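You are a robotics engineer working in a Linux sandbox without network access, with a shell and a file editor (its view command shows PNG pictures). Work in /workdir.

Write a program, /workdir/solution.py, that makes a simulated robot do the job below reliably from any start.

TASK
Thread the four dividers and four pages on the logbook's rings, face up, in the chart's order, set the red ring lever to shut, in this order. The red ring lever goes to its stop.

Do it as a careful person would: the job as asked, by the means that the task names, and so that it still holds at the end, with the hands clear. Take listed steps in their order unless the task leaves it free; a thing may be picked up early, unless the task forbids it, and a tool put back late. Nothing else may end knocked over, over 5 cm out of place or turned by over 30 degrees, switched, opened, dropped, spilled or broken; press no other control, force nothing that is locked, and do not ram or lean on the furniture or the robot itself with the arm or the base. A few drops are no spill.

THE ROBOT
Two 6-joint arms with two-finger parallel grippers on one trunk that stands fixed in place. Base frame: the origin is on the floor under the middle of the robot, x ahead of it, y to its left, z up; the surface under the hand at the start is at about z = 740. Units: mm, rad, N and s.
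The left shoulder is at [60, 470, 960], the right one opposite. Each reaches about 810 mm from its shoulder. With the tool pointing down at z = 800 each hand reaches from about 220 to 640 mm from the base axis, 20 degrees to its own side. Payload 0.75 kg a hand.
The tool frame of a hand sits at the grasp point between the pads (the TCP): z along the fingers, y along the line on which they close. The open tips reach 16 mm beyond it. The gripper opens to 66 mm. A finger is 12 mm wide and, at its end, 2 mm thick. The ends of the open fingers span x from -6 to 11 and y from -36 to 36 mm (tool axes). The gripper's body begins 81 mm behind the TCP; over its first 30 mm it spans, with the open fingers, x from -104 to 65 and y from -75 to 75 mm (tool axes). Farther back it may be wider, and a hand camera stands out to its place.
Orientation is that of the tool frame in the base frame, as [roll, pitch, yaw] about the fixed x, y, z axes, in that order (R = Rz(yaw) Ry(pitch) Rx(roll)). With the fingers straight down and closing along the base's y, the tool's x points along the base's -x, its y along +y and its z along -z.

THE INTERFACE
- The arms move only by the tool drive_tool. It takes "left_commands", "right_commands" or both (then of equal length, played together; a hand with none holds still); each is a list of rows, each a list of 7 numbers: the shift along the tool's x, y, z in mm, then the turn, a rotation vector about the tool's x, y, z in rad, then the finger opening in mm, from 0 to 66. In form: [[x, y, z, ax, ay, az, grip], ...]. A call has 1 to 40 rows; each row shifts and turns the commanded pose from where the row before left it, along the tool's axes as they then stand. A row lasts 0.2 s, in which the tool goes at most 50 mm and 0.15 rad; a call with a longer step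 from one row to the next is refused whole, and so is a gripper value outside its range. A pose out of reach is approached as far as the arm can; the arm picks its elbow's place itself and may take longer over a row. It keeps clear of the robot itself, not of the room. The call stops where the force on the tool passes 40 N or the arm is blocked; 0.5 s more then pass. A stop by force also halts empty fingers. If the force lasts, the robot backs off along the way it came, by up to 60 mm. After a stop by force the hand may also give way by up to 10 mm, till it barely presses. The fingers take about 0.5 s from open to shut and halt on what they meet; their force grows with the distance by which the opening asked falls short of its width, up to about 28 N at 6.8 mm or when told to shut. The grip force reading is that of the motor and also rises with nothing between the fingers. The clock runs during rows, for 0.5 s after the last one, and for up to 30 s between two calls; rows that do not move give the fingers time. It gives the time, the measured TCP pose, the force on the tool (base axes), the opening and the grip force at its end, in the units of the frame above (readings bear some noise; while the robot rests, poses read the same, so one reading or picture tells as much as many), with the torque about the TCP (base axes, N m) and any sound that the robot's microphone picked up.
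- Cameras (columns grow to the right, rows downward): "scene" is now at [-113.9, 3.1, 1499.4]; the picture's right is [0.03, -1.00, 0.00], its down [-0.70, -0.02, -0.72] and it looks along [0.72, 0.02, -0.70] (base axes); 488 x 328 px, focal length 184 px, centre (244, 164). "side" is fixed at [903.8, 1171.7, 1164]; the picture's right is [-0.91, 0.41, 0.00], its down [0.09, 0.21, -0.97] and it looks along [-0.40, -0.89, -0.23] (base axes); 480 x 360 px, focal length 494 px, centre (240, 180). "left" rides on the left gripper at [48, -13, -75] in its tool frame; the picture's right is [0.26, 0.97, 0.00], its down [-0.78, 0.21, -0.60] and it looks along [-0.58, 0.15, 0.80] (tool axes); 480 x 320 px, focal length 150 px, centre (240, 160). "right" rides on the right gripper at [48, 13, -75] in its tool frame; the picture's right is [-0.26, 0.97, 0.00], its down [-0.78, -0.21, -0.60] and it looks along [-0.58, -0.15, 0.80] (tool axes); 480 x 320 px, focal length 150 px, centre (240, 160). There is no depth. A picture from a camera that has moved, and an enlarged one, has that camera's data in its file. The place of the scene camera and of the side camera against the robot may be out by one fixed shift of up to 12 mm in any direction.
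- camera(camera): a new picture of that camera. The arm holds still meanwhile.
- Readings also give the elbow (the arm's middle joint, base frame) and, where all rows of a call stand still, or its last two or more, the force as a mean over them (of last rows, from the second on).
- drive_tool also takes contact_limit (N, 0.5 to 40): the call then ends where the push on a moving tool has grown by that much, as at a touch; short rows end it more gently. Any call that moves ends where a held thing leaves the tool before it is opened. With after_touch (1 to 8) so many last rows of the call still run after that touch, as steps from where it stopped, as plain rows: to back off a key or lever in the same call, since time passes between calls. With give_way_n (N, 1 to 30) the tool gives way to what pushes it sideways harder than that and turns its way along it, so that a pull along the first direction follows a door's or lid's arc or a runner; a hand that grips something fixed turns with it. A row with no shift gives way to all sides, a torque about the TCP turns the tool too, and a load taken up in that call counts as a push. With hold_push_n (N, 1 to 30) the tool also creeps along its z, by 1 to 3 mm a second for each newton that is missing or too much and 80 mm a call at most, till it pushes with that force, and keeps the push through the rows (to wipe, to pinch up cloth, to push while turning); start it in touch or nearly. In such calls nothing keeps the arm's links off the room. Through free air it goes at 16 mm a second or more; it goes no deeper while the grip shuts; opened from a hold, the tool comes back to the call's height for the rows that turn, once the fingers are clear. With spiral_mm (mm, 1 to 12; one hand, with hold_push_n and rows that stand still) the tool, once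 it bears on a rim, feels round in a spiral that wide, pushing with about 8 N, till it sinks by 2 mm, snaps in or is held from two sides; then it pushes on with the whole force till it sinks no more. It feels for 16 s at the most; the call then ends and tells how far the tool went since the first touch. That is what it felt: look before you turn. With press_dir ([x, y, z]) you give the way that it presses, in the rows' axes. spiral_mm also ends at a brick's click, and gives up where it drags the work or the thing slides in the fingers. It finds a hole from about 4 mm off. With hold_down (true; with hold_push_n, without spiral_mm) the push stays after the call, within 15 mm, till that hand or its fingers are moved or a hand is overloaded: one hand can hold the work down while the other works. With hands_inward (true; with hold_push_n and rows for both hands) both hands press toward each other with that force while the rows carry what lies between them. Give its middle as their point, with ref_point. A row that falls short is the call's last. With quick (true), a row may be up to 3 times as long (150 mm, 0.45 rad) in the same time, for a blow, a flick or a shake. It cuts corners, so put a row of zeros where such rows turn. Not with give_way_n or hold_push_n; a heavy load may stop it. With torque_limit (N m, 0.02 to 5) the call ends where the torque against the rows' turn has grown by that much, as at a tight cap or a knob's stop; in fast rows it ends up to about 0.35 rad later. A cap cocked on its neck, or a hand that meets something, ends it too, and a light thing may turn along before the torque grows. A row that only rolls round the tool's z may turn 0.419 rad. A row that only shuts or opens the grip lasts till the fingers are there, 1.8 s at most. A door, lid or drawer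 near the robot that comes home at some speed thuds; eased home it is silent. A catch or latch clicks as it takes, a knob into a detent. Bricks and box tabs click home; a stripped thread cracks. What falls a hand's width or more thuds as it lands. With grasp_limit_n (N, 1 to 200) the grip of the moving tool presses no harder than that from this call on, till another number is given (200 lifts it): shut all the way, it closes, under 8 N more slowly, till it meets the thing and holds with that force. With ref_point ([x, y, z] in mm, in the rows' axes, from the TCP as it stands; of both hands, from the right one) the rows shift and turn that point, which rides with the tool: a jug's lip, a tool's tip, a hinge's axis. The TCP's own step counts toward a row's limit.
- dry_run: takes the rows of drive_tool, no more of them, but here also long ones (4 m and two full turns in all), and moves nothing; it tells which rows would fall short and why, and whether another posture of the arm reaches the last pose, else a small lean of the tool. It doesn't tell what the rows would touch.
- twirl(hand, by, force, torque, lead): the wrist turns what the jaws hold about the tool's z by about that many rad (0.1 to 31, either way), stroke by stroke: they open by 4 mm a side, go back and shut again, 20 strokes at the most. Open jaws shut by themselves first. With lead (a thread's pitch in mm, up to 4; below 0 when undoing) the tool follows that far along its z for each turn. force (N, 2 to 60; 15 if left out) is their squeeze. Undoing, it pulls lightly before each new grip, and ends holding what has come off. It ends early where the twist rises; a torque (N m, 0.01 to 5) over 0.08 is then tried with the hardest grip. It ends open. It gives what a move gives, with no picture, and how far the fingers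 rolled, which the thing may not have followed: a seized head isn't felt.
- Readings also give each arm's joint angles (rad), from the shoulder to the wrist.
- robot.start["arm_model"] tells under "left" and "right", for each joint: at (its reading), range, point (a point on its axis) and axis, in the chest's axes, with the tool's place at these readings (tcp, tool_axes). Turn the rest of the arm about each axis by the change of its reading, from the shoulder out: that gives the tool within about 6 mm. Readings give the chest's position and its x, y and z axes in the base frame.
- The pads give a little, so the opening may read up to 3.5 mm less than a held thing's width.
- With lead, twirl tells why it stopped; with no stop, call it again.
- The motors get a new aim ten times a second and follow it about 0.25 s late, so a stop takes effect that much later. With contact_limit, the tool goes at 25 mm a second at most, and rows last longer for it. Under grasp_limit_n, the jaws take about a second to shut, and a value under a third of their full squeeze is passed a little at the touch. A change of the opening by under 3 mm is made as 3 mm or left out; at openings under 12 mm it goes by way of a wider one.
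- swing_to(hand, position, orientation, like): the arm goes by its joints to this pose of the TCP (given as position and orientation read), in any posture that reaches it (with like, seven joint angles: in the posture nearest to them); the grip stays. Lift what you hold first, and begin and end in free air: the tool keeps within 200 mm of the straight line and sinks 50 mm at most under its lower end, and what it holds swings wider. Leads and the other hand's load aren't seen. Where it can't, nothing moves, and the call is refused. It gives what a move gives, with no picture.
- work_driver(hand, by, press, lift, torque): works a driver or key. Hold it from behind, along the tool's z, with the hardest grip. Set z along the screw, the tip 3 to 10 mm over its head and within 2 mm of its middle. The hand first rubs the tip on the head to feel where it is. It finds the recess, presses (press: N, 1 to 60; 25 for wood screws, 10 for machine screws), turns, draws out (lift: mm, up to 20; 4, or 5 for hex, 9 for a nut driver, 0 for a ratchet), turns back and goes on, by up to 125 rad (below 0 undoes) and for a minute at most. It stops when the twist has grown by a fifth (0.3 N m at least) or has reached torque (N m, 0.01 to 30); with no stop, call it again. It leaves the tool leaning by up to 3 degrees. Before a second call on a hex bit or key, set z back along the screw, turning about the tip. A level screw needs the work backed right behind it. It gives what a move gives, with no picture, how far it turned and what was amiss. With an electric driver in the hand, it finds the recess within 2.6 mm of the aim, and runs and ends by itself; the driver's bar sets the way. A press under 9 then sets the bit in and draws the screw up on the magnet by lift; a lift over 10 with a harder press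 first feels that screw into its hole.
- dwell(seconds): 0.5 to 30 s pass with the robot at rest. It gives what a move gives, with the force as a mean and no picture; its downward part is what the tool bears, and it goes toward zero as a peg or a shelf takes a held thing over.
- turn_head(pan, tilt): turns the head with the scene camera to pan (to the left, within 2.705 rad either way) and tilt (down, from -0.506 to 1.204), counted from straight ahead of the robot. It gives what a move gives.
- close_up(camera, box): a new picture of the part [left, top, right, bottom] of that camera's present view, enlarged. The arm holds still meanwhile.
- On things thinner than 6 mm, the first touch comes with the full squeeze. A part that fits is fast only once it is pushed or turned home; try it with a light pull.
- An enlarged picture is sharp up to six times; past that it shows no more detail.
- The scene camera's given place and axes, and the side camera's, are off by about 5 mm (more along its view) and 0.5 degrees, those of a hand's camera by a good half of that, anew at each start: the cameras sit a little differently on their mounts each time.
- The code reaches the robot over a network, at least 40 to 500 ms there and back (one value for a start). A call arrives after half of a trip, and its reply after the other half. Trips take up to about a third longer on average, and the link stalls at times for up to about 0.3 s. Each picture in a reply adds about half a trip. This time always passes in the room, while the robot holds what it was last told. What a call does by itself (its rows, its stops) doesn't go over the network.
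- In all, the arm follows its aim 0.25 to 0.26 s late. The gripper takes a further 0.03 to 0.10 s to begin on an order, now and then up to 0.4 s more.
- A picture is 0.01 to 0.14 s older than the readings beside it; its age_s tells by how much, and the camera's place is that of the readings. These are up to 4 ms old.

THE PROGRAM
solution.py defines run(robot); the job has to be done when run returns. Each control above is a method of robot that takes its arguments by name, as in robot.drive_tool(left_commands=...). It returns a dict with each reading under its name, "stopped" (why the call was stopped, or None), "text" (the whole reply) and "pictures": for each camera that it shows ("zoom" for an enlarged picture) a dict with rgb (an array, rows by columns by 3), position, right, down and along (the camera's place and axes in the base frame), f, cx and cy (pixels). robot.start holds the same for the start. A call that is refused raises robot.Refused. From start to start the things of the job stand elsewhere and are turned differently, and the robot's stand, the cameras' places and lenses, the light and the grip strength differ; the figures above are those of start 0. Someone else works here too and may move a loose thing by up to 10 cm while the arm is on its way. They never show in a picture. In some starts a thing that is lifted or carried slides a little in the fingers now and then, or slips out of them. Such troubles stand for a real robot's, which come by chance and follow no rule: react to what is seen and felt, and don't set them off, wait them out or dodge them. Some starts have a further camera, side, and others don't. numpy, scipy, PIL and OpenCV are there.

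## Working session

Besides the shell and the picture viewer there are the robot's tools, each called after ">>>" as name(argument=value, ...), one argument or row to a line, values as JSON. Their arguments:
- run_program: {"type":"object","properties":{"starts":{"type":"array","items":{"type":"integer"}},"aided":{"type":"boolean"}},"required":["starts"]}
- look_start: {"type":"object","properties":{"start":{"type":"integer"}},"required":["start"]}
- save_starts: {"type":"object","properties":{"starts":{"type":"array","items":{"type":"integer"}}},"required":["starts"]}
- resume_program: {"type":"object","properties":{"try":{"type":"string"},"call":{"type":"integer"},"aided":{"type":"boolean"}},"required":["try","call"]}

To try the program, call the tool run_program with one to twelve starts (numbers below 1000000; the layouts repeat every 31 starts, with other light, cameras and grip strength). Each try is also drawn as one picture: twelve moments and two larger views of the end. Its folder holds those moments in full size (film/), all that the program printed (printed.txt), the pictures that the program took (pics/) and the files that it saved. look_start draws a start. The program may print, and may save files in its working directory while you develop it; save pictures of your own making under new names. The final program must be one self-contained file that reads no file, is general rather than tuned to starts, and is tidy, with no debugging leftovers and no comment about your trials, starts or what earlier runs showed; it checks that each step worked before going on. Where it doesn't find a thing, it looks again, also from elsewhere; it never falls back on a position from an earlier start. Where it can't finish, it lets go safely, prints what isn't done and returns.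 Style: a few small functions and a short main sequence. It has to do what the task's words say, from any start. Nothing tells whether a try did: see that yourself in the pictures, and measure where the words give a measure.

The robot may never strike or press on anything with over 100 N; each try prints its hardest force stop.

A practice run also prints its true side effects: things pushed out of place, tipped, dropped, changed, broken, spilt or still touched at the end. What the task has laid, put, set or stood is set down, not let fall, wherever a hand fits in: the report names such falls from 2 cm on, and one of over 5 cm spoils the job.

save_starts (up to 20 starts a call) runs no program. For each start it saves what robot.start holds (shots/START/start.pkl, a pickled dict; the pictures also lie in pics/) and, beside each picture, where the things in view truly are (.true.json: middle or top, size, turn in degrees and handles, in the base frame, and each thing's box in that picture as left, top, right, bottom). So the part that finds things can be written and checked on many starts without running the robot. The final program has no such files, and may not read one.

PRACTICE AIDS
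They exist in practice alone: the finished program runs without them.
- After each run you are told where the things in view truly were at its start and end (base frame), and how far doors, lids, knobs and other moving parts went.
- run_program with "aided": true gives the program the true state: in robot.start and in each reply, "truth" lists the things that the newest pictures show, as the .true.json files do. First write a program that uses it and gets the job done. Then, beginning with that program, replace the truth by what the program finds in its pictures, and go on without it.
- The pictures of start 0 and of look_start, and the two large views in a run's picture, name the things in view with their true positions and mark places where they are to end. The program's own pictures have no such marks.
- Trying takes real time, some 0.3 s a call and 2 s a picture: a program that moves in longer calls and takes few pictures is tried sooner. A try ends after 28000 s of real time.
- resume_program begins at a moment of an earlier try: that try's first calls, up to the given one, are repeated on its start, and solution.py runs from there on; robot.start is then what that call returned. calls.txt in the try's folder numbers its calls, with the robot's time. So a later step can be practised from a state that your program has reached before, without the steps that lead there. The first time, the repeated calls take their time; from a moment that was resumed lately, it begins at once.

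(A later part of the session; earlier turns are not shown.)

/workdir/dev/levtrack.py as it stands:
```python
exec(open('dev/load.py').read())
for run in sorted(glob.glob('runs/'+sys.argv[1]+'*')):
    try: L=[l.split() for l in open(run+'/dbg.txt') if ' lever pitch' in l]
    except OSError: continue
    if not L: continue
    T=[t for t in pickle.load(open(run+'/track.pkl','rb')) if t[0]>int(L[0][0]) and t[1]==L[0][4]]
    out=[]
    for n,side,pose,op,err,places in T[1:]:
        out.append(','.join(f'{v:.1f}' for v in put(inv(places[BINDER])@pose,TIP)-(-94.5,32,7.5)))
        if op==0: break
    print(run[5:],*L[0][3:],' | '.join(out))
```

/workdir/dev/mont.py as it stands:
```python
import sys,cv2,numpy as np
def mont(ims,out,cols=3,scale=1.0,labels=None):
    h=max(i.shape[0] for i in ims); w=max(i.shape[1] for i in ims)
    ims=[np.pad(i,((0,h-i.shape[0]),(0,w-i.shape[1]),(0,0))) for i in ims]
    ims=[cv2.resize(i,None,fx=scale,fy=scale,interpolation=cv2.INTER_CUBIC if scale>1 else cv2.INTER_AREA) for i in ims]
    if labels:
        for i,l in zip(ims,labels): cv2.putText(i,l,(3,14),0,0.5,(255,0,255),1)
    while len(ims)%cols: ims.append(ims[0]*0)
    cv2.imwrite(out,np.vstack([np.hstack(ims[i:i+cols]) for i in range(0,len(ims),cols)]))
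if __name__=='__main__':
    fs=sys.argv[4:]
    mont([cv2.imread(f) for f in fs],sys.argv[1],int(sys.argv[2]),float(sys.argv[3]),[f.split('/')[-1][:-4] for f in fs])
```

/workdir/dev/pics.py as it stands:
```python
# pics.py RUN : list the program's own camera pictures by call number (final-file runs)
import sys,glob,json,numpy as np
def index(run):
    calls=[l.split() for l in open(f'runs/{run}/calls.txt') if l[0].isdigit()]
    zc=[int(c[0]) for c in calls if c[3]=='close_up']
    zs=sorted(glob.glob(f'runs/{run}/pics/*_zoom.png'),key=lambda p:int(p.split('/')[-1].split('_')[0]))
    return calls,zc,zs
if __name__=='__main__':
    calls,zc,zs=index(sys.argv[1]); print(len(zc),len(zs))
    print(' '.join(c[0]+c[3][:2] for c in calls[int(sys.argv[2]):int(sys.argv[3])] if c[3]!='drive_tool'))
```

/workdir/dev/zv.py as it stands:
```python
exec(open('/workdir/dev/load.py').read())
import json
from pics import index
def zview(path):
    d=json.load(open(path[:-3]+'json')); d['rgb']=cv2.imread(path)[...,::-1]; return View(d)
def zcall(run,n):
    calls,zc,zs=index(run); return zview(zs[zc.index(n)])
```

View /tmp/a.png

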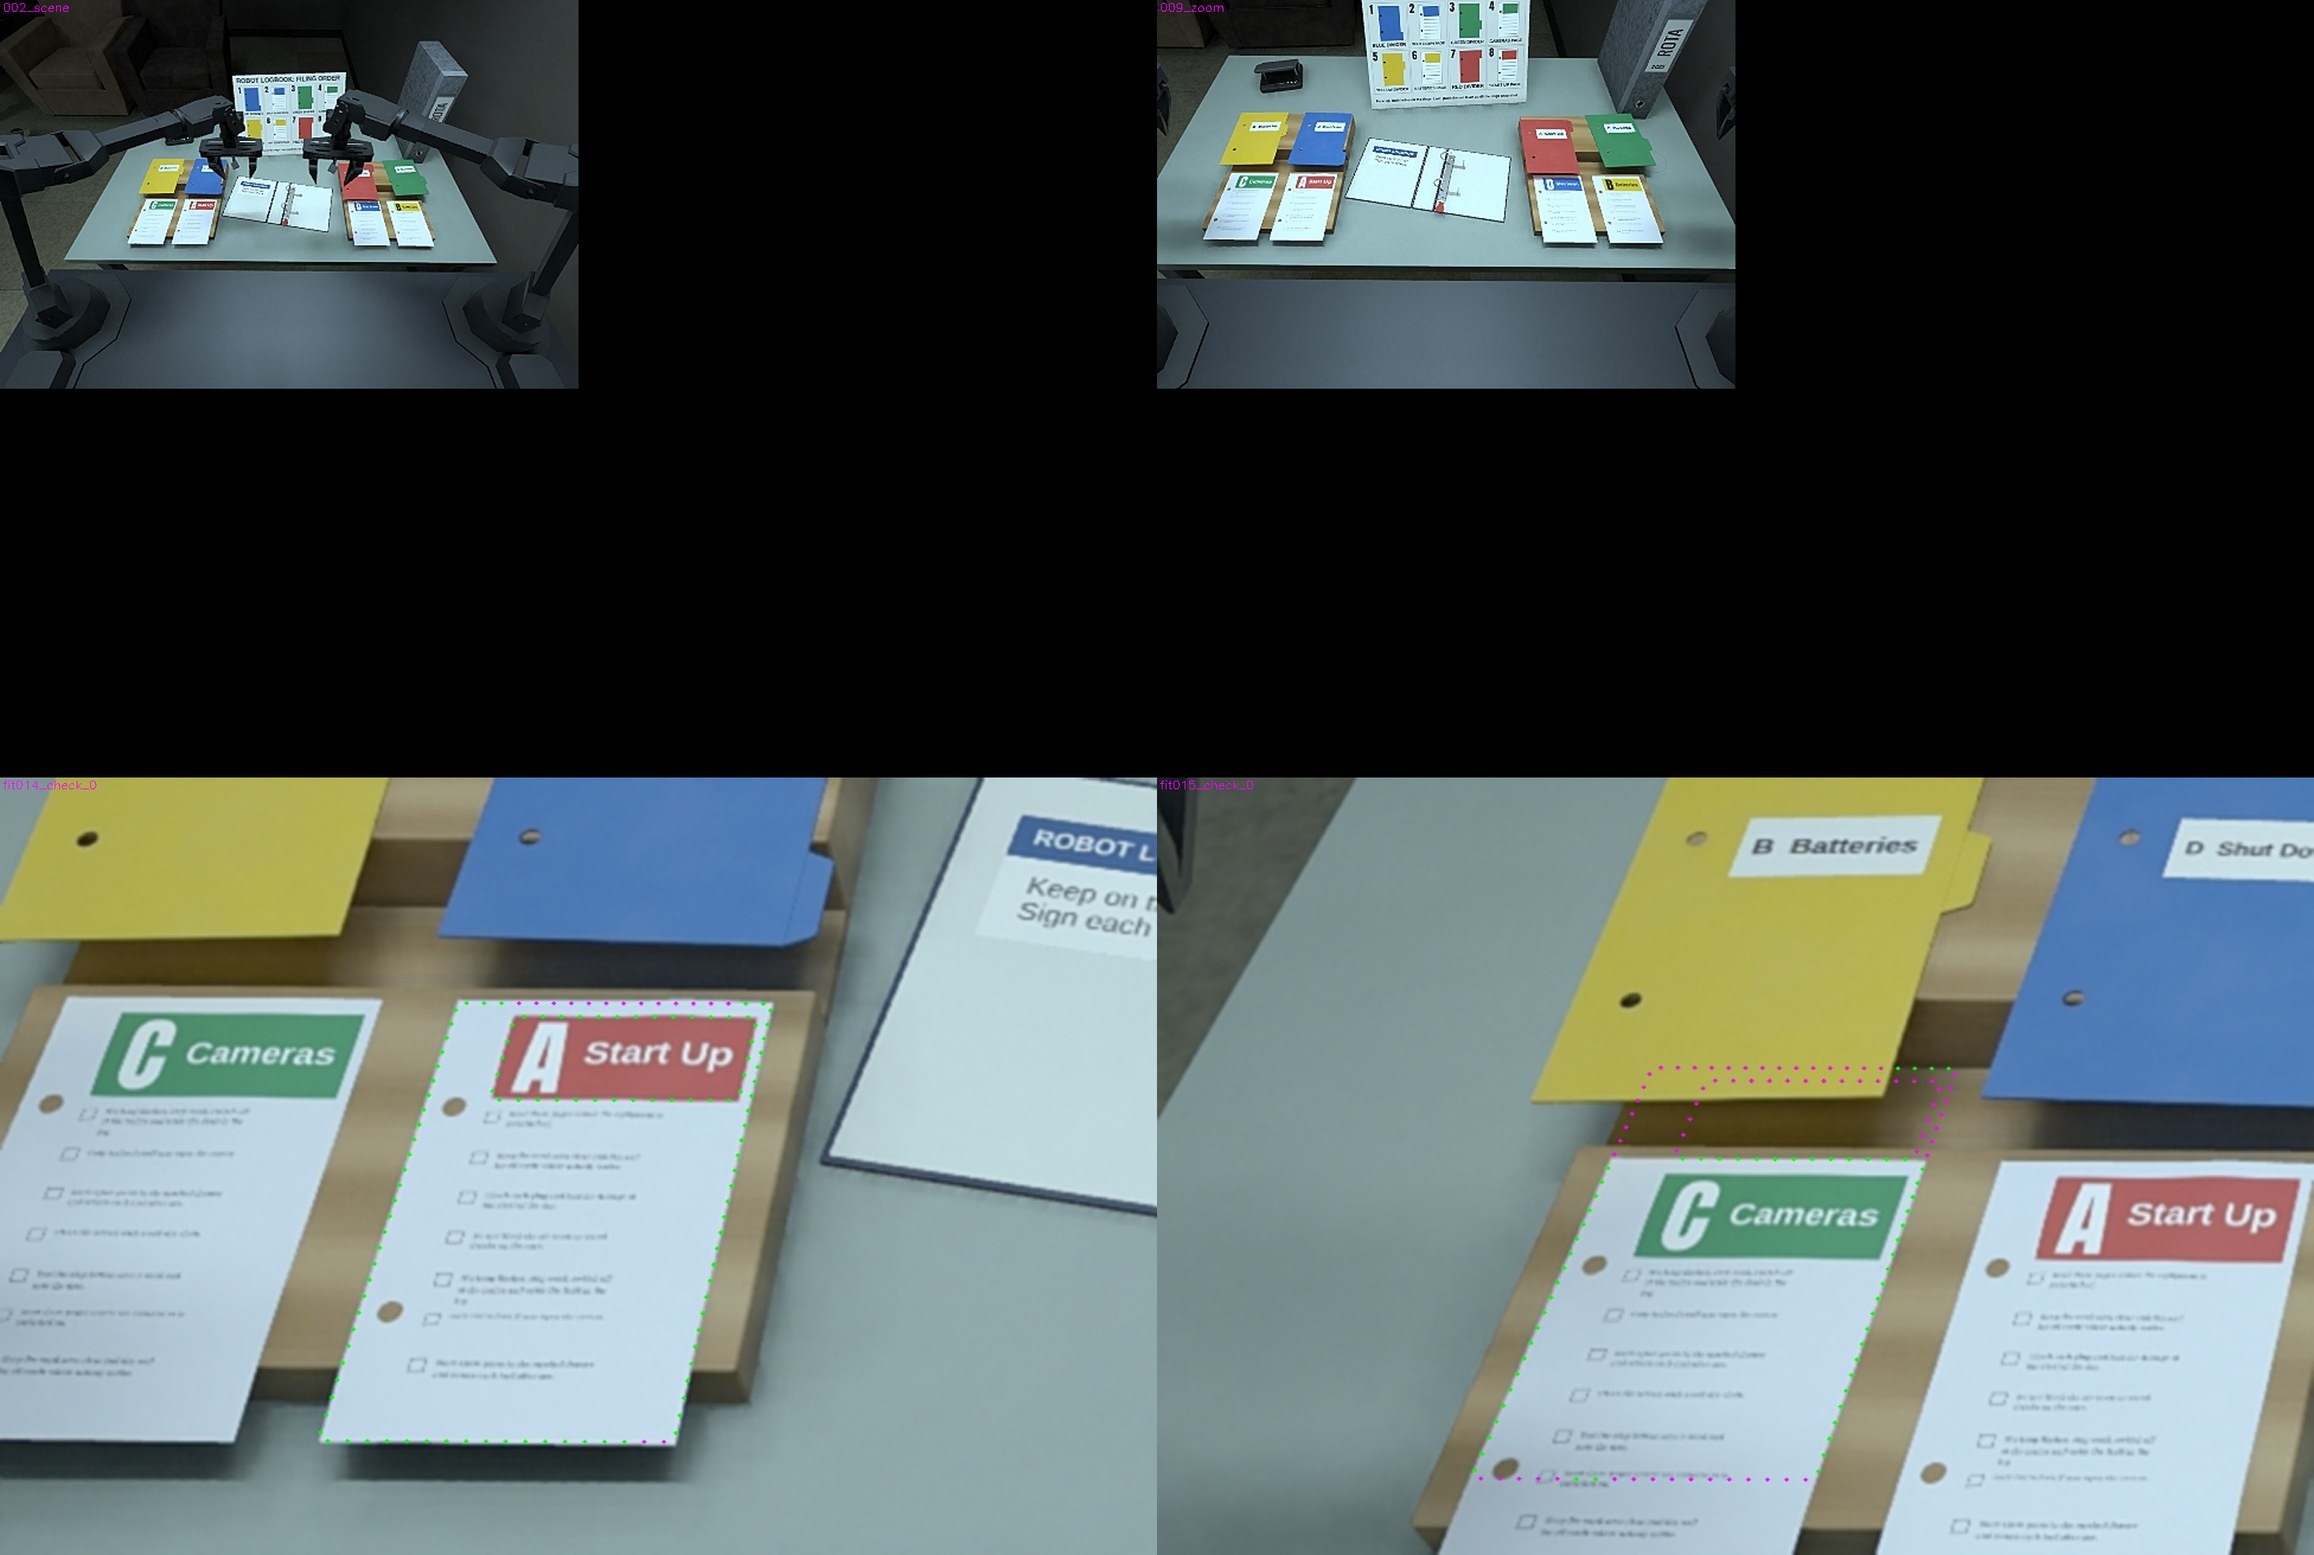

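```bash
cd /workdir; cat dev/load.py; cat dev/t_chart.py; cat dev/surv.py; cat dev/mk.sh; cat dev/e19.py; python3 - <<'E'
import cv2,numpy as np
im=cv2.imread('runs/048_start551752/pics/009_zoom.png')[...,::-1].astype(np.float32)
im=cv2.GaussianBlur(im,(0,0),.7)
hsv=cv2.cvtColor(im/255,cv2.COLOR_RGB2HSV)
np.set_printoptions(linewidth=200,precision=2,suppress=True)
print(im.shape)
print(hsv[150:163,376:404:2,0].round()); print(hsv[150:163,376:404:2,1])
print(im[185,395], im[150,220])
E
```

```text
import sys,pickle,glob; sys.path.insert(0,'dev')
for f in sorted(glob.glob('src/[a-y]*.py')): exec(compile(open(f).read(),f,'exec'))
exec(open('dev/harness.py').read())
from mont import mont
def load(r): return pickle.load(open(sorted(glob.glob('runs/'+r+'*'))[-1]+'/log.pkl','rb'))
def pic(log,i): return View(list(log[i-1][2]['pictures'].values())[0])
def unpack(t):
    v=View.__new__(View); v.rgb,v.pose,v.f,v.centre=t; v.size=np.array(v.rgb.shape[1::-1]); v.free=np.ones(v.rgb.shape[:2],np.float32); return v
def debug(*a,show=None): print(*a)
exec(open('/workdir/dev/zv.py').read())
np.set_printoptions(precision=2)
ORDER=[(k,c) for c in ('blue','green','yellow','red') for k in ('divider','page')]
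rng=np.random.default_rng(1); bad=0; tot=0
for f in sorted(glob.glob('cases/surv_*.pkl')):
    corr,places,chart=pickle.load(open(f,'rb')); S=Scene.__new__(Scene); S.places=places; res=''
    for gain,cast,blur,noise in [(1,0,0,0),(.7,0,0,0),(.55,0,0,0),(1.3,0,0,0),(1,0,.9,0),(1,0,0,4)]+[(rng.uniform(.75,1.2),.04,rng.uniform(0,.6),2) for _ in range(10)]:
        v=zview(chart); v.pose=v.pose@corr; im=v.rgb*gain*(1+rng.uniform(-cast,cast,3))
        if blur: im=cv2.GaussianBlur(im,(0,0),blur)
        v.rgb=np.clip(im+rng.normal(size=im.shape)*noise,0,255).astype(np.float32); S.overview=lambda *a:v
        try: res+='.' if S.read_chart()==ORDER else 'W'
        except Trouble: res+='n'
    v=zview(chart); v.pose=v.pose@corr
    for th,p in places.items(): v.hide(put(p,OUTLINE[th][:,:3]),1)
    x,y=chart_spots(v)['divider','green']; print(f[20:-4],res,np.median(v.rgb[y:y+30,int(x)+12:int(x)+25].reshape(-1,3),0).round(),end=' | ')
# the survey of final-file runs, redone from their pictures; saves correction, places and the checks' pictures
exec(open('/workdir/dev/zv.py').read())
def debug(*a,**k): pass
def raw(path):
    d=json.load(open(path[:-3]+'json')); d['rgb']=cv2.imread(path)[...,::-1]; return d
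class F:
    def __init__(s,run): s.calls,s.zc,s.zs=index(run); s.i=0; s.run=run
    def turn_head(s,**k): pass
    def camera(s,**k): return {'pictures':{'scene':raw(sorted(glob.glob(f'runs/{s.run}/pics/*_scene.png'))[-1])}}
    def close_up(s,**k): s.i+=1; return {'pictures':{'zoom':raw(s.zs[s.i-1])}}
for run in sorted(glob.glob('runs/'+sys.argv[1]+'*')):
    run=run[5:]; f=F(run); S=Scene(f); S.survey()
    pickle.dump((S.correction,S.places,f.zs[f.i]),open(f'cases/surv_{run}.pkl','wb'))
#!/bin/sh
# mk.sh experiment.py [extra line]
cd /workdir; cat src/[a-y]*.py dev/harness.py $1 > solution.py; echo "$2" >> solution.py; python3 -m py_compile solution.py
SNAP = False
def lever_snap(job, goal): pass
_read = Scene.read_chart
def read_chart(self):
    order = _read(self)
    for pan in (.2, -.2):
        self.overview = lambda p, *a: Scene.overview(self, pan, *a)
        try: debug('chart', pan, _read(self) == order)
        except Trouble: debug('chart', pan, 'unread')
        del self.overview
    return order
Scene.read_chart = read_chart
exp = main_run
(328, 488, 3)
[[ 89.  88.  93.  85.  79.  78.  79.  79.  77.  78.  78.  79.  80.  82.]
 [ 74.  73.  78.  72.  68.  67.  67.  67.  67.  66.  67.  67.  67.  67.]
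 [ 70.  66.  71.  67.  63.  63.  63.  63.  62.  62.  62.  62.  62.  62.]
 [ 71.  64.  70.  66.  62.  61.  61.  62.  61.  61.  61.  61.  61.  61.]
 [ 75.  64.  71.  69.  63.  62.  61.  61.  61.  61.  61.  61.  61.  61.]
 [ 81.  64.  69.  72.  64.  62.  61.  61.  61.  61.  60.  60.  61.  61.]
 [ 91.  65.  67.  72.  65.  62.  61.  61.  60.  61.  60.  60.  60.  61.]
 [107.  66.  66.  71.  67.  62.  60.  61.  61.  61.  60.  60.  60.  60.]
 [132.  69.  66.  71.  67.  62.  61.  61.  61.  61.  61.  61.  61.  61.]
 [152.  75.  68.  74.  68.  63.  63.  63.  63.  62.  62.  62.  62.  62.]
 [165.  90.  77.  82.  75.  69.  69.  68.  68.  68.  68.  68.  67.  67.]
 [173. 140. 113. 125. 108.  94.  92.  91.  91.  90.  90.  90.  88.  86.]
 [179. 178. 173. 178. 177. 171. 171. 169. 167. 166. 167. 165. 161. 157.]]
[[0.2  0.18 0.15 0.19 0.24 0.25 0.25 0.25 0.26 0.26 0.25 0.25 0.24 0.23]
 [0.36 0.41 0.29 0.33 0.44 0.49 0.49 0.5  0.5  0.5  0.5  0.5  0.49 0.48]
 [0.41 0.59 0.4  0.49 0.54 0.62 0.62 0.64 0.64 0.64 0.65 0.64 0.64 0.64]
 [0.4  0.51 0.33 0.54 0.56 0.64 0.63 0.63 0.64 0.64 0.65 0.65 0.65 0.66]
 [0.35 0.47 0.38 0.49 0.52 0.65 0.67 0.59 0.63 0.61 0.62 0.64 0.63 0.63]
 [0.28 0.48 0.52 0.43 0.5  0.59 0.65 0.72 0.66 0.72 0.72 0.72 0.68 0.7 ]
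 [0.21 0.47 0.55 0.27 0.61 0.55 0.64 0.7  0.63 0.72 0.71 0.71 0.71 0.69]
 [0.15 0.46 0.59 0.23 0.62 0.56 0.63 0.61 0.62 0.62 0.64 0.65 0.65 0.65]
 [0.13 0.42 0.6  0.29 0.61 0.58 0.63 0.63 0.64 0.63 0.64 0.65 0.65 0.65]
 [0.13 0.35 0.46 0.4  0.5  0.56 0.62 0.62 0.61 0.62 0.62 0.63 0.63 0.63]
 [0.13 0.22 0.28 0.22 0.28 0.41 0.45 0.45 0.45 0.45 0.46 0.46 0.47 0.48]
 [0.13 0.13 0.12 0.1  0.12 0.18 0.19 0.19 0.19 0.19 0.2  0.2  0.21 0.22]
 [0.13 0.15 0.14 0.13 0.13 0.13 0.13 0.13 0.14 0.14 0.14 0.14 0.13 0.13]]
[172.31 207.37 218.09] [119.08 145.97 153.53]
```

```bash
cd /workdir; ls shots | wc -l; ls shots | head -40 | tr '\n' ' '; ls shots/$(ls shots | head -1) shots/$(ls shots | head -1)/pics; ls runs | sed 's/.*start//' | sort -u | wc -l; cat dev/zv.py; df -h /workdir | tail -1; nproc; head -c 900 shots/$(ls shots | head -1)/pics/*scene.true.json
```

```text
31
0 1 10 11 12 13 14 15 16 17 18 19 2 20 21 22 23 24 25 26 27 28 29 3 30 4 5 6 7 8 9 shots/0:
pics
start.pkl

shots/0/pics:
000_left.json
000_left.png
000_left.true.json
000_right.json
000_right.png
000_right.true.json
000_scene.json
000_scene.png
000_scene.true.json
000_side.json
000_side.png
000_side.true.json
80
exec(open('/workdir/dev/load.py').read())
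import json
from pics import index
def zview(path):
    d=json.load(open(path[:-3]+'json')); d['rgb']=cv2.imread(path)[...,::-1]; return View(d)
def zcall(run,n):
    calls,zc,zs=index(run); return zview(zs[zc.index(n)])
/dev/vda        252G   17G   65G  21% /
2
{"time_s": 0.0, "things": [{"name": "blue divider", "centre": [500.0, 218.0, 786.0], "size": [128.0, 171.0, 2.0], "yaw": -88.0, "tilt": 0, "foot_top_z": [785.0, 787.0], "box": [192, 168, 219, 193]}, {"name": "shut down page", "centre": [330.0, -304.0, 762.0], "corners": [[415.0, -362.0, 762.0], [415.0, -254.0, 762.0], [244.0, -254.0, 761.0], [244.0, -362.0, 762.0]], "top_z": 763.0, "own_corners": [[244.0, -254.0, 761.0], [244.0, -362.0, 762.0], [415.0, -362.0, 762.0], [415.0, -254.0, 762.0]], "lies_open": 1.0, "box": [301, 198, 334, 233]}, {"name": "green divider", "centre": [505.0, -462.0, 786.0], "size": [128.0, 171.0, 2.0], "yaw": -82.0, "tilt": 0, "foot_top_z": [785.0, 787.0], "box": [320, 169, 358, 197]}, {"name": "cameras page", "centre": [330.0, 386.0, 762.0], "corners": [[416.0, 328.0, 762.0], [416.0, 436.0, 762.0], [245.0, 436.0, 761.0], [245.0, 328.0, 761.0]], "top_z": 763.0, "
```

```bash
cd /workdir; cat > dev/t_white.py <<'E'
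import glob,cv2,numpy as np
np.set_printoptions(linewidth=200,precision=2,suppress=True)
def white(rgb,p=98):
    low=rgb.min(2); return np.median(rgb[low>=np.percentile(low,p)],0)
seen={}
for d in sorted(glob.glob('runs/*_start*'))+sorted(glob.glob('shots/*')):
    s=d.split('start')[-1].split('/')[-1]
    if 'resum' in d or s in seen or not glob.glob(d+'/pics/000_scene.png'): continue
    try: seen[s]=[white(cv2.GaussianBlur(cv2.imread(f'{d}/pics/000_{c}.png')[...,::-1].astype(np.float32),(0,0),.7)) for c in ('scene','left','right')]
    except Exception as e: pass
W=np.array(list(seen.values())); print(W.shape)
for k,c in enumerate(('scene','left','right')):
    w=W[:,k]; print(c)
    for n,v in (('G',w[:,1]),('R/G',w[:,0]/w[:,1]),('B/G',w[:,2]/w[:,1])): print('  ',n,np.percentile(v,[0,2,10,50,90,98,100]))
r=W[:,0,0]/W[:,0,2]
for i in list(r.argsort()[:6])+list(r.argsort()[-6:]): print(list(seen)[i],W[i].round().tolist())
E
python3 dev/t_white.py
```

```text
(92, 3, 3)
scene
   G [184.35 192.48 199.16 220.5  241.69 254.42 254.69]
   R/G [0.85 0.96 0.99 1.02 1.04 1.07 1.09]
   B/G [0.87 0.9  0.92 0.96 0.99 1.01 1.05]
left
   G [164.38 181.17 194.69 222.81 248.19 254.89 254.98]
   R/G [0.76 0.95 0.99 1.02 1.05 1.1  1.16]
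   B/G [0.9  0.91 0.94 0.98 1.01 1.04 1.13]
right
   G [171.94 181.8  192.48 221.56 249.86 254.65 254.93]
   R/G [0.93 0.95 0.98 1.02 1.05 1.07 1.09]
   B/G [0.84 0.89 0.9  0.96 0.99 1.   1.01]
551752 [[204.0, 240.0, 252.0], [255.0, 255.0, 255.0], [255.0, 255.0, 255.0]]
49208 [[200.0, 210.0, 209.0], [198.0, 208.0, 218.0], [191.0, 202.0, 198.0]]
6 [[230.0, 232.0, 234.0], [245.0, 236.0, 236.0], [196.0, 202.0, 195.0]]
5 [[216.0, 226.0, 220.0], [255.0, 255.0, 254.0], [254.0, 248.0, 222.0]]
39 [[248.0, 252.0, 251.0], [255.0, 254.0, 252.0], [247.0, 246.0, 244.0]]
793710 [[248.0, 250.0, 251.0], [244.0, 240.0, 236.0], [204.0, 203.0, 192.0]]
4 [[213.0, 205.0, 184.0], [241.0, 221.0, 198.0], [223.0, 208.0, 176.0]]
834416 [[212.0, 195.0, 181.0], [227.0, 221.0, 222.0], [231.0, 227.0, 226.0]]
516011 [[252.0, 240.0, 214.0], [210.0, 207.0, 194.0], [214.0, 202.0, 182.0]]
856999 [[240.0, 224.0, 203.0], [206.0, 184.0, 166.0], [213.0, 206.0, 196.0]]
879570 [[242.0, 224.0, 203.0], [255.0, 255.0, 254.0], [201.0, 207.0, 204.0]]
401208 [[249.0, 238.0, 208.0], [206.0, 198.0, 182.0], [219.0, 206.0, 184.0]]
```

>>> save_starts(
  starts=[1000,1001,1002,1003,1004,1005,1006,1007,1008,1009,1010,1011,1012,1013,1014,1015,1016,1017,1018,1019],
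)

```text
shots/1000: start.pkl, pics/000_scene.true.json, pics/000_right.true.json, pics/000_left.true.json, pics/000_side.true.json
shots/1001: start.pkl, pics/000_scene.true.json, pics/000_right.true.json, pics/000_left.true.json, pics/000_side.true.json
shots/1002: start.pkl, pics/000_scene.true.json, pics/000_right.true.json, pics/000_left.true.json, pics/000_side.true.json
shots/1003: start.pkl, pics/000_scene.true.json, pics/000_right.true.json, pics/000_left.true.json, pics/000_side.true.json
shots/1004: start.pkl, pics/000_scene.true.json, pics/000_right.true.json, pics/000_left.true.json, pics/000_side.true.json
shots/1005: start.pkl, pics/000_scene.true.json, pics/000_right.true.json, pics/000_left.true.json, pics/000_side.true.json
shots/1006: start.pkl, pics/000_scene.true.json, pics/000_right.true.json, pics/000_left.true.json, pics/000_side.true.json
shots/1007: start.pkl, pics/000_scene.true.json, pics/000_right.true.json, pics/000_left.true.json, pics/000_side.true.json
shots/1008: start.pkl, pics/000_scene.true.json, pics/000_right.true.json, pics/000_left.true.json, pics/000_side.true.json
shots/1009: start.pkl, pics/000_scene.true.json, pics/000_right.true.json, pics/000_left.true.json, pics/000_side.true.json
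shots/1010: start.pkl, pics/000_scene.true.json, pics/000_right.true.json, pics/000_left.true.json, pics/000_side.true.json
shots/1011: start.pkl, pics/000_scene.true.json, pics/000_right.true.json, pics/000_left.true.json, pics/000_side.true.json
shots/1012: start.pkl, pics/000_scene.true.json, pics/000_right.true.json, pics/000_left.true.json, pics/000_side.true.json
shots/1013: start.pkl, pics/000_scene.true.json, pics/000_right.true.json, pics/000_left.true.json, pics/000_side.true.json
shots/1014: start.pkl, pics/000_scene.true.json, pics/000_right.true.json, pics/000_left.true.json, pics/000_side.true.json
shots/1015: start.pkl, pics/000_scene.true.json, pics/000_right.true.json, pics/000_left.true.json, pics/000_side.true.json
shots/1016: start.pkl, pics/000_scene.true.json, pics/000_right.true.json, pics/000_left.true.json, pics/000_side.true.json
shots/1017: start.pkl, pics/000_scene.true.json, pics/000_right.true.json, pics/000_left.true.json, pics/000_side.true.json
shots/1018: start.pkl, pics/000_scene.true.json, pics/000_right.true.json, pics/000_left.true.json, pics/000_side.true.json
shots/1019: start.pkl, pics/000_scene.true.json, pics/000_right.true.json, pics/000_left.true.json, pics/000_side.true.json
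```

```bash
cd /workdir; cat >> dev/t_white.py <<'E'
print('outliers')
for k in range(3):
    d=np.hypot(W[:,k,0]/W[:,k,1]-1.02,W[:,k,2]/W[:,k,1]-.96)
    for i in np.where(d>.1)[0]: print(k,list(seen)[i],W[i,k].round())
E
python3 dev/t_white.py | sed -n '/outliers/,$p'; for d in runs/048*; do echo $d $(grep chart $d/dbg.txt | cut -d' ' -f3- | tr '\n' ' ') $(grep -A8 'lever pitch' $d/dbg.txt | grep -E 'lever pitch|target' | cut -d' ' -f2- | tr '\n' ' '); done; python3 dev/levtrack.py 048
```

```text
outliers
0 551752 [204. 240. 252.]
0 1004 [242. 210. 183.]
0 1019 [229. 209. 186.]
1 17 [244. 210. 195.]
1 20 [172. 225. 254.]
1 49208 [198. 208. 218.]
1 856999 [206. 184. 166.]
2 4 [223. 208. 176.]
2 1019 [253. 229. 197.]
runs/048_start245496 0.2 True -0.2 True lever pitch 56 right 0 target 0.8 [-0. -0. -0.]
runs/048_start350418 0.2 True -0.2 True lever pitch 60 right 0 target 0.84 [-0. 0. -0.]
runs/048_start519454 0.2 True -0.2 True lever pitch 52 right 0 target 0.91 [-0. 0. -0.]
runs/048_start551752
runs/048_start731159 0.2 True -0.2 True lever pitch 60 right 0 target 0.92 [-0. -0. -0.]
runs/048_start743774 0.2 True -0.2 True lever pitch 48 right 0 target 0.91 [-0. -0. -0.]
runs/048_start777041 0.2 True -0.2 True lever pitch 44 left 0 target 0.96 [-0. 0. -0.]
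runs/048_start804191 0.2 unread -0.2 True lever pitch 60 right 0 target 0.93 [-0. 0. -0.]
runs/048_start856999 0.2 True -0.2 True lever pitch 60 right 0 target 0.8 [-0. -0. -0.]
runs/048_start953405 0.2 True -0.2 True lever pitch 60 right 0 target 0.95 [-0. 0. -0.]
048_start245496 56 right 0 3.2,4.0,39.7 | -20.4,-1.8,16.9 | -23.6,-1.4,15.9 | -25.4,-0.6,16.2 | -13.1,0.4,10.9 | -17.6,-0.2,7.9 | -15.9,2.4,11.8 | -5.6,0.1,5.4 | -6.5,1.1,4.3 | -7.1,-0.4,4.1 | 1.6,0.0,1.7 | 0.9,1.6,0.8 | 0.7,-1.2,-1.4 | 0.7,-1.1,-1.2
048_start350418 60 right 0 2.3,0.4,42.8 | -23.9,-0.8,16.9 | -25.3,0.0,16.4 | -25.9,-0.2,17.0 | -15.1,0.8,11.1 | -17.0,0.7,10.8 | -7.1,-0.1,5.4 | 0.6,0.2,1.0 | 0.8,0.3,1.1
048_start519454 52 right 0 -0.8,-1.8,41.9 | -23.0,-0.3,19.1 | -23.7,0.6,18.3 | -25.4,0.4,17.1 | -15.4,-0.8,10.1 | -16.6,0.2,9.7 | -6.8,-0.4,5.7 | -7.7,-2.4,4.8 | -8.5,0.4,5.0 | 1.9,0.9,1.2 | 0.9,-0.6,0.4 | 1.1,-0.5,0.5
048_start731159 60 right 0 3.2,-1.0,43.6 | -26.2,-3.6,14.8 | -26.9,-1.5,15.4 | -26.6,-1.2,15.7 | -17.0,-1.6,9.6 | -15.7,0.2,11.5 | -16.6,-1.2,10.0 | -8.1,-1.2,3.8 | -7.3,-1.6,4.3 | -7.3,-0.9,4.5 | 1.1,0.3,0.5 | 1.5,0.0,0.7
048_start743774 48 right 0 4.3,-3.0,40.2 | -25.1,-4.0,16.4 | -25.7,-1.5,17.6 | -27.4,-0.9,17.0 | -15.0,-2.2,10.1 | -16.3,-1.0,10.4 | -6.0,-1.3,4.5 | -8.1,0.3,4.6 | -0.2,-0.6,-1.0 | 0.0,-0.5,-0.8
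048_start777041 44 left 0 3.0,0.4,44.1 | -25.9,2.1,14.4 | -26.1,1.2,15.3 | -25.3,0.9,16.3 | -14.5,2.7,11.5 | -15.3,0.1,11.9 | -17.8,0.6,9.5 | -5.1,2.0,4.4 | -7.9,-0.8,4.1 | 0.3,2.9,-0.2 | -1.6,-0.6,-0.4 | 0.8,1.2,-0.5 | 0.3,-0.3,-0.2
048_start804191 60 right 0 3.8,-0.3,43.0 | -25.4,-4.8,15.1 | -26.2,-4.2,15.4 | -26.8,-0.9,16.9 | -14.6,-1.1,10.4 | -15.9,-2.0,10.2 | -16.6,-0.8,10.1 | -8.5,-0.9,4.6 | 0.3,-0.7,-0.4 | 0.8,-0.4,-0.1
048_start856999 60 right 0 2.1,-0.6,39.2 | -23.5,-4.2,11.3 | -25.8,-2.5,11.7 | -27.0,-2.2,12.6 | -13.9,0.4,9.2 | -17.3,-0.7,8.6 | -15.6,-1.1,8.6 | -6.9,0.2,6.3 | -8.0,-0.5,3.9 | 2.2,0.2,0.0 | 0.2,0.4,-0.1 | 0.2,0.5,0.0
048_start953405 60 right 0 1.8,-1.7,42.0 | -26.5,-0.6,16.3 | -16.5,-2.0,10.1 | -16.5,-1.4,10.7 | -17.2,-1.1,10.1 | -6.5,-2.8,4.3 | -7.2,0.5,3.8 | -0.3,0.7,-1.1 | -0.2,0.5,-1.0
```

>>> save_starts(
  starts=[1020,1021,1022,1023,1024,1025,1026,1027,1028,1029,1030,1031,1032,1033,1034,1035,1036,1037,1038,1039],
)

```text
shots/1020: start.pkl, pics/000_scene.true.json, pics/000_right.true.json, pics/000_left.true.json, pics/000_side.true.json
shots/1021: start.pkl, pics/000_scene.true.json, pics/000_right.true.json, pics/000_left.true.json, pics/000_side.true.json
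shots/1022: start.pkl, pics/000_scene.true.json, pics/000_right.true.json, pics/000_left.true.json, pics/000_side.true.json
shots/1023: start.pkl, pics/000_scene.true.json, pics/000_right.true.json, pics/000_left.true.json, pics/000_side.true.json
shots/1024: start.pkl, pics/000_scene.true.json, pics/000_right.true.json, pics/000_left.true.json, pics/000_side.true.json
shots/1025: start.pkl, pics/000_scene.true.json, pics/000_right.true.json, pics/000_left.true.json, pics/000_side.true.json
shots/1026: start.pkl, pics/000_scene.true.json, pics/000_right.true.json, pics/000_left.true.json, pics/000_side.true.json
shots/1027: start.pkl, pics/000_scene.true.json, pics/000_right.true.json, pics/000_left.true.json, pics/000_side.true.json
shots/1028: start.pkl, pics/000_scene.true.json, pics/000_right.true.json, pics/000_left.true.json, pics/000_side.true.json
shots/1029: start.pkl, pics/000_scene.true.json, pics/000_right.true.json, pics/000_left.true.json, pics/000_side.true.json
shots/1030: start.pkl, pics/000_scene.true.json, pics/000_right.true.json, pics/000_left.true.json, pics/000_side.true.json
shots/1031: start.pkl, pics/000_scene.true.json, pics/000_right.true.json, pics/000_left.true.json, pics/000_side.true.json
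shots/1032: start.pkl, pics/000_scene.true.json, pics/000_right.true.json, pics/000_left.true.json, pics/000_side.true.json
shots/1033: start.pkl, pics/000_scene.true.json, pics/000_right.true.json, pics/000_left.true.json, pics/000_side.true.json
shots/1034: start.pkl, pics/000_scene.true.json, pics/000_right.true.json, pics/000_left.true.json, pics/000_side.true.json
shots/1035: start.pkl, pics/000_scene.true.json, pics/000_right.true.json, pics/000_left.true.json, pics/000_side.true.json
shots/1036: start.pkl, pics/000_scene.true.json, pics/000_right.true.json, pics/000_left.true.json, pics/000_side.true.json
shots/1037: start.pkl, pics/000_scene.true.json, pics/000_right.true.json, pics/000_left.true.json, pics/000_side.true.json
shots/1038: start.pkl, pics/000_scene.true.json, pics/000_right.true.json, pics/000_left.true.json, pics/000_side.true.json
shots/1039: start.pkl, pics/000_scene.true.json, pics/000_right.true.json, pics/000_left.true.json, pics/000_side.true.json
```

>>> save_starts(
  starts=[1040,1041,1042,1043,1044,1045,1046,1047,1048,1049,1050,1051,1052,1053,1054,1055,1056,1057,1058,1059],
)

```text
shots/1040: start.pkl, pics/000_scene.true.json, pics/000_right.true.json, pics/000_left.true.json, pics/000_side.true.json
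shots/1041: start.pkl, pics/000_scene.true.json, pics/000_right.true.json, pics/000_left.true.json, pics/000_side.true.json
shots/1042: start.pkl, pics/000_scene.true.json, pics/000_right.true.json, pics/000_left.true.json, pics/000_side.true.json
shots/1043: start.pkl, pics/000_scene.true.json, pics/000_right.true.json, pics/000_left.true.json, pics/000_side.true.json
shots/1044: start.pkl, pics/000_scene.true.json, pics/000_right.true.json, pics/000_left.true.json, pics/000_side.true.json
shots/1045: start.pkl, pics/000_scene.true.json, pics/000_right.true.json, pics/000_left.true.json, pics/000_side.true.json
shots/1046: start.pkl, pics/000_scene.true.json, pics/000_right.true.json, pics/000_left.true.json, pics/000_side.true.json
shots/1047: start.pkl, pics/000_scene.true.json, pics/000_right.true.json, pics/000_left.true.json, pics/000_side.true.json
shots/1048: start.pkl, pics/000_scene.true.json, pics/000_right.true.json, pics/000_left.true.json, pics/000_side.true.json
shots/1049: start.pkl, pics/000_scene.true.json, pics/000_right.true.json, pics/000_left.true.json, pics/000_side.true.json
shots/1050: start.pkl, pics/000_scene.true.json, pics/000_right.true.json, pics/000_left.true.json, pics/000_side.true.json
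shots/1051: start.pkl, pics/000_scene.true.json, pics/000_right.true.json, pics/000_left.true.json, pics/000_side.true.json
shots/1052: start.pkl, pics/000_scene.true.json, pics/000_right.true.json, pics/000_left.true.json, pics/000_side.true.json
shots/1053: start.pkl, pics/000_scene.true.json, pics/000_right.true.json, pics/000_left.true.json, pics/000_side.true.json
shots/1054: start.pkl, pics/000_scene.true.json, pics/000_right.true.json, pics/000_left.true.json, pics/000_side.true.json
shots/1055: start.pkl, pics/000_scene.true.json, pics/000_right.true.json, pics/000_left.true.json, pics/000_side.true.json
shots/1056: start.pkl, pics/000_scene.true.json, pics/000_right.true.json, pics/000_left.true.json, pics/000_side.true.json
shots/1057: start.pkl, pics/000_scene.true.json, pics/000_right.true.json, pics/000_left.true.json, pics/000_side.true.json
shots/1058: start.pkl, pics/000_scene.true.json, pics/000_right.true.json, pics/000_left.true.json, pics/000_side.true.json
shots/1059: start.pkl, pics/000_scene.true.json, pics/000_right.true.json, pics/000_left.true.json, pics/000_side.true.json
```

>>> save_starts(
  starts=[1060,1061,1062,1063,1064,1065,1066,1067,1068,1069,1070,1071,1072,1073,1074,1075,1076,1077,1078,1079],
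)

```text
shots/1060: start.pkl, pics/000_scene.true.json, pics/000_right.true.json, pics/000_left.true.json, pics/000_side.true.json
shots/1061: start.pkl, pics/000_scene.true.json, pics/000_right.true.json, pics/000_left.true.json, pics/000_side.true.json
shots/1062: start.pkl, pics/000_scene.true.json, pics/000_right.true.json, pics/000_left.true.json, pics/000_side.true.json
shots/1063: start.pkl, pics/000_scene.true.json, pics/000_right.true.json, pics/000_left.true.json, pics/000_side.true.json
shots/1064: start.pkl, pics/000_scene.true.json, pics/000_right.true.json, pics/000_left.true.json, pics/000_side.true.json
shots/1065: start.pkl, pics/000_scene.true.json, pics/000_right.true.json, pics/000_left.true.json, pics/000_side.true.json
shots/1066: start.pkl, pics/000_scene.true.json, pics/000_right.true.json, pics/000_left.true.json, pics/000_side.true.json
shots/1067: start.pkl, pics/000_scene.true.json, pics/000_right.true.json, pics/000_left.true.json, pics/000_side.true.json
shots/1068: start.pkl, pics/000_scene.true.json, pics/000_right.true.json, pics/000_left.true.json, pics/000_side.true.json
shots/1069: start.pkl, pics/000_scene.true.json, pics/000_right.true.json, pics/000_left.true.json, pics/000_side.true.json
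shots/1070: start.pkl, pics/000_scene.true.json, pics/000_right.true.json, pics/000_left.true.json, pics/000_side.true.json
shots/1071: start.pkl, pics/000_scene.true.json, pics/000_right.true.json, pics/000_left.true.json, pics/000_side.true.json
shots/1072: start.pkl, pics/000_scene.true.json, pics/000_right.true.json, pics/000_left.true.json, pics/000_side.true.json
shots/1073: start.pkl, pics/000_scene.true.json, pics/000_right.true.json, pics/000_left.true.json, pics/000_side.true.json
shots/1074: start.pkl, pics/000_scene.true.json, pics/000_right.true.json, pics/000_left.true.json, pics/000_side.true.json
shots/1075: start.pkl, pics/000_scene.true.json, pics/000_right.true.json, pics/000_left.true.json, pics/000_side.true.json
shots/1076: start.pkl, pics/000_scene.true.json, pics/000_right.true.json, pics/000_left.true.json, pics/000_side.true.json
shots/1077: start.pkl, pics/000_scene.true.json, pics/000_right.true.json, pics/000_left.true.json, pics/000_side.true.json
shots/1078: start.pkl, pics/000_scene.true.json, pics/000_right.true.json, pics/000_left.true.json, pics/000_side.true.json
shots/1079: start.pkl, pics/000_scene.true.json, pics/000_right.true.json, pics/000_left.true.json, pics/000_side.true.json
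```

>>> save_starts(
  starts=[1080,1081,1082,1083,1084,1085,1086,1087,1088,1089,1090,1091,1092,1093,1094,1095,1096,1097,1098,1099],
)

```text
shots/1080: start.pkl, pics/000_scene.true.json, pics/000_right.true.json, pics/000_left.true.json, pics/000_side.true.json
shots/1081: start.pkl, pics/000_scene.true.json, pics/000_right.true.json, pics/000_left.true.json, pics/000_side.true.json
shots/1082: start.pkl, pics/000_scene.true.json, pics/000_right.true.json, pics/000_left.true.json, pics/000_side.true.json
shots/1083: start.pkl, pics/000_scene.true.json, pics/000_right.true.json, pics/000_left.true.json, pics/000_side.true.json
shots/1084: start.pkl, pics/000_scene.true.json, pics/000_right.true.json, pics/000_left.true.json, pics/000_side.true.json
shots/1085: start.pkl, pics/000_scene.true.json, pics/000_right.true.json, pics/000_left.true.json, pics/000_side.true.json
shots/1086: start.pkl, pics/000_scene.true.json, pics/000_right.true.json, pics/000_left.true.json, pics/000_side.true.json
shots/1087: start.pkl, pics/000_scene.true.json, pics/000_right.true.json, pics/000_left.true.json, pics/000_side.true.json
shots/1088: start.pkl, pics/000_scene.true.json, pics/000_right.true.json, pics/000_left.true.json, pics/000_side.true.json
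shots/1089: start.pkl, pics/000_scene.true.json, pics/000_right.true.json, pics/000_left.true.json, pics/000_side.true.json
shots/1090: start.pkl, pics/000_scene.true.json, pics/000_right.true.json, pics/000_left.true.json, pics/000_side.true.json
shots/1091: start.pkl, pics/000_scene.true.json, pics/000_right.true.json, pics/000_left.true.json, pics/000_side.true.json
shots/1092: start.pkl, pics/000_scene.true.json, pics/000_right.true.json, pics/000_left.true.json, pics/000_side.true.json
shots/1093: start.pkl, pics/000_scene.true.json, pics/000_right.true.json, pics/000_left.true.json, pics/000_side.true.json
shots/1094: start.pkl, pics/000_scene.true.json, pics/000_right.true.json, pics/000_left.true.json, pics/000_side.true.json
shots/1095: start.pkl, pics/000_scene.true.json, pics/000_right.true.json, pics/000_left.true.json, pics/000_side.true.json
shots/1096: start.pkl, pics/000_scene.true.json, pics/000_right.true.json, pics/000_left.true.json, pics/000_side.true.json
shots/1097: start.pkl, pics/000_scene.true.json, pics/000_right.true.json, pics/000_left.true.json, pics/000_side.true.json
shots/1098: start.pkl, pics/000_scene.true.json, pics/000_right.true.json, pics/000_left.true.json, pics/000_side.true.json
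shots/1099: start.pkl, pics/000_scene.true.json, pics/000_right.true.json, pics/000_left.true.json, pics/000_side.true.json
```

>>> save_starts(
  starts=[1100,1101,1102,1103,1104,1105,1106,1107,1108,1109,1110,1111,1112,1113,1114,1115,1116,1117,1118,1119],
)

```text
shots/1100: start.pkl, pics/000_scene.true.json, pics/000_right.true.json, pics/000_left.true.json, pics/000_side.true.json
shots/1101: start.pkl, pics/000_scene.true.json, pics/000_right.true.json, pics/000_left.true.json, pics/000_side.true.json
shots/1102: start.pkl, pics/000_scene.true.json, pics/000_right.true.json, pics/000_left.true.json, pics/000_side.true.json
shots/1103: start.pkl, pics/000_scene.true.json, pics/000_right.true.json, pics/000_left.true.json, pics/000_side.true.json
shots/1104: start.pkl, pics/000_scene.true.json, pics/000_right.true.json, pics/000_left.true.json, pics/000_side.true.json
shots/1105: start.pkl, pics/000_scene.true.json, pics/000_right.true.json, pics/000_left.true.json, pics/000_side.true.json
shots/1106: start.pkl, pics/000_scene.true.json, pics/000_right.true.json, pics/000_left.true.json, pics/000_side.true.json
shots/1107: start.pkl, pics/000_scene.true.json, pics/000_right.true.json, pics/000_left.true.json, pics/000_side.true.json
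shots/1108: start.pkl, pics/000_scene.true.json, pics/000_right.true.json, pics/000_left.true.json, pics/000_side.true.json
shots/1109: start.pkl, pics/000_scene.true.json, pics/000_right.true.json, pics/000_left.true.json, pics/000_side.true.json
shots/1110: start.pkl, pics/000_scene.true.json, pics/000_right.true.json, pics/000_left.true.json, pics/000_side.true.json
shots/1111: start.pkl, pics/000_scene.true.json, pics/000_right.true.json, pics/000_left.true.json, pics/000_side.true.json
shots/1112: start.pkl, pics/000_scene.true.json, pics/000_right.true.json, pics/000_left.true.json, pics/000_side.true.json
shots/1113: start.pkl, pics/000_scene.true.json, pics/000_right.true.json, pics/000_left.true.json, pics/000_side.true.json
shots/1114: start.pkl, pics/000_scene.true.json, pics/000_right.true.json, pics/000_left.true.json, pics/000_side.true.json
shots/1115: start.pkl, pics/000_scene.true.json, pics/000_right.true.json, pics/000_left.true.json, pics/000_side.true.json
shots/1116: start.pkl, pics/000_scene.true.json, pics/000_right.true.json, pics/000_left.true.json, pics/000_side.true.json
shots/1117: start.pkl, pics/000_scene.true.json, pics/000_right.true.json, pics/000_left.true.json, pics/000_side.true.json
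shots/1118: start.pkl, pics/000_scene.true.json, pics/000_right.true.json, pics/000_left.true.json, pics/000_side.true.json
shots/1119: start.pkl, pics/000_scene.true.json, pics/000_right.true.json, pics/000_left.true.json, pics/000_side.true.json
```

>>> save_starts(
  starts=[1120,1121,1122,1123,1124,1125,1126,1127,1128,1129,1130,1131,1132,1133,1134,1135,1136,1137,1138,1139],
)

```text
shots/1120: start.pkl, pics/000_scene.true.json, pics/000_right.true.json, pics/000_left.true.json, pics/000_side.true.json
shots/1121: start.pkl, pics/000_scene.true.json, pics/000_right.true.json, pics/000_left.true.json, pics/000_side.true.json
shots/1122: start.pkl, pics/000_scene.true.json, pics/000_right.true.json, pics/000_left.true.json, pics/000_side.true.json
shots/1123: start.pkl, pics/000_scene.true.json, pics/000_right.true.json, pics/000_left.true.json, pics/000_side.true.json
shots/1124: start.pkl, pics/000_scene.true.json, pics/000_right.true.json, pics/000_left.true.json, pics/000_side.true.json
shots/1125: start.pkl, pics/000_scene.true.json, pics/000_right.true.json, pics/000_left.true.json, pics/000_side.true.json
shots/1126: start.pkl, pics/000_scene.true.json, pics/000_right.true.json, pics/000_left.true.json, pics/000_side.true.json
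shots/1127: start.pkl, pics/000_scene.true.json, pics/000_right.true.json, pics/000_left.true.json, pics/000_side.true.json
shots/1128: start.pkl, pics/000_scene.true.json, pics/000_right.true.json, pics/000_left.true.json, pics/000_side.true.json
shots/1129: start.pkl, pics/000_scene.true.json, pics/000_right.true.json, pics/000_left.true.json, pics/000_side.true.json
shots/1130: start.pkl, pics/000_scene.true.json, pics/000_right.true.json, pics/000_left.true.json, pics/000_side.true.json
shots/1131: start.pkl, pics/000_scene.true.json, pics/000_right.true.json, pics/000_left.true.json, pics/000_side.true.json
shots/1132: start.pkl, pics/000_scene.true.json, pics/000_right.true.json, pics/000_left.true.json, pics/000_side.true.json
shots/1133: start.pkl, pics/000_scene.true.json, pics/000_right.true.json, pics/000_left.true.json, pics/000_side.true.json
shots/1134: start.pkl, pics/000_scene.true.json, pics/000_right.true.json, pics/000_left.true.json, pics/000_side.true.json
shots/1135: start.pkl, pics/000_scene.true.json, pics/000_right.true.json, pics/000_left.true.json, pics/000_side.true.json
shots/1136: start.pkl, pics/000_scene.true.json, pics/000_right.true.json, pics/000_left.true.json, pics/000_side.true.json
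shots/1137: start.pkl, pics/000_scene.true.json, pics/000_right.true.json, pics/000_left.true.json, pics/000_side.true.json
shots/1138: start.pkl, pics/000_scene.true.json, pics/000_right.true.json, pics/000_left.true.json, pics/000_side.true.json
shots/1139: start.pkl, pics/000_scene.true.json, pics/000_right.true.json, pics/000_left.true.json, pics/000_side.true.json
```

```bash
cd /workdir; cat >> dev/t_white.py <<'E'
print('dim'); 
for k in range(3):
    for i in W[:,k,1].argsort()[:3]: print(k,list(seen)[i],W[i,k].round())
E
python3 dev/t_white.py | sed -n '1,13p;/outliers/,$p'; python3 - <<'E'
import glob,cv2,numpy as np
r=[]
for d in glob.glob('/workdir/shots/*'):
    for c in ('scene','left','right'):
        im=cv2.imread(f'{d}/pics/000_{c}.png'); r.append((c,(im.min(2)>=250).mean().round(3),d.split('/')[-1]))
for c in ('scene','left','right'): print(c,[(float(a),b) for _,a,b in sorted([x for x in r if x[0]==c])[-6:]])
E
```

```text
(232, 3, 3)
scene
   G [168.37 185.16 197.66 219.52 244.72 254.34 254.69]
   R/G [0.85 0.96 0.99 1.02 1.05 1.09 1.15]
   B/G [0.87 0.89 0.92 0.95 0.99 1.01 1.05]
left
   G [164.38 180.22 193.22 220.42 248.3  254.72 254.98]
   R/G [0.76 0.95 0.98 1.02 1.06 1.1  1.17]
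   B/G [0.85 0.91 0.94 0.98 1.01 1.04 1.13]
right
   G [130.49 172.32 191.57 219.38 248.5  254.68 254.93]
   R/G [0.93 0.95 0.98 1.02 1.06 1.09 1.2 ]
   B/G [0.81 0.88 0.9  0.95 1.   1.01 1.03]
outliers
0 551752 [204. 240. 252.]
0 1004 [242. 210. 183.]
0 1019 [229. 209. 186.]
0 1056 [186. 202. 212.]
0 1117 [208. 230. 232.]
1 17 [244. 210. 195.]
1 20 [172. 225. 254.]
1 49208 [198. 208. 218.]
1 856999 [206. 184. 166.]
1 1024 [222. 241. 253.]
1 1031 [202. 214. 221.]
1 1056 [217. 223. 239.]
1 1101 [252. 216. 206.]
1 1122 [225. 213. 180.]
2 4 [223. 208. 176.]
2 1019 [253. 229. 197.]
2 1053 [233. 247. 254.]
2 1106 [249. 208. 168.]
2 1122 [252. 233. 205.]
dim
0 1099 [168. 168. 158.]
0 1050 [181. 181. 180.]
0 1110 [193. 182. 165.]
1 596812 [166. 164. 164.]
1 1089 [172. 166. 166.]
1 1071 [189. 174. 162.]
2 1111 [134. 130. 128.]
2 1100 [160. 155. 138.]
2 1126 [171. 170. 166.]
scene [(0.017, '1027'), (0.017, '1033'), (0.019, '1080'), (0.021, '1104'), (0.031, '1003'), (0.039, '1094')]
left [(0.034, '5'), (0.04, '1075'), (0.059, '26'), (0.069, '1020'), (0.084, '30'), (0.089, '0')]
right [(0.013, '1006'), (0.019, '1079'), (0.028, '1025'), (0.034, '1066'), (0.035, '1097'), (0.056, '1018')]
```

```bash
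cd /workdir; python3 - <<'E'
import sys,cv2; sys.path.insert(0,'dev')
from mont import mont
L=[('1004','scene'),('1056','scene'),('1099','scene'),('1094','scene'),('1003','scene'),('1111','right'),('1106','right'),('20','left'),('1020','left')]
mont([cv2.imread(f'shots/{a}/pics/000_{b}.png') for a,b in L],'/tmp/a.png',3,1.0,[a+' '+b for a,b in L])
E
```

```text
(no output)
```

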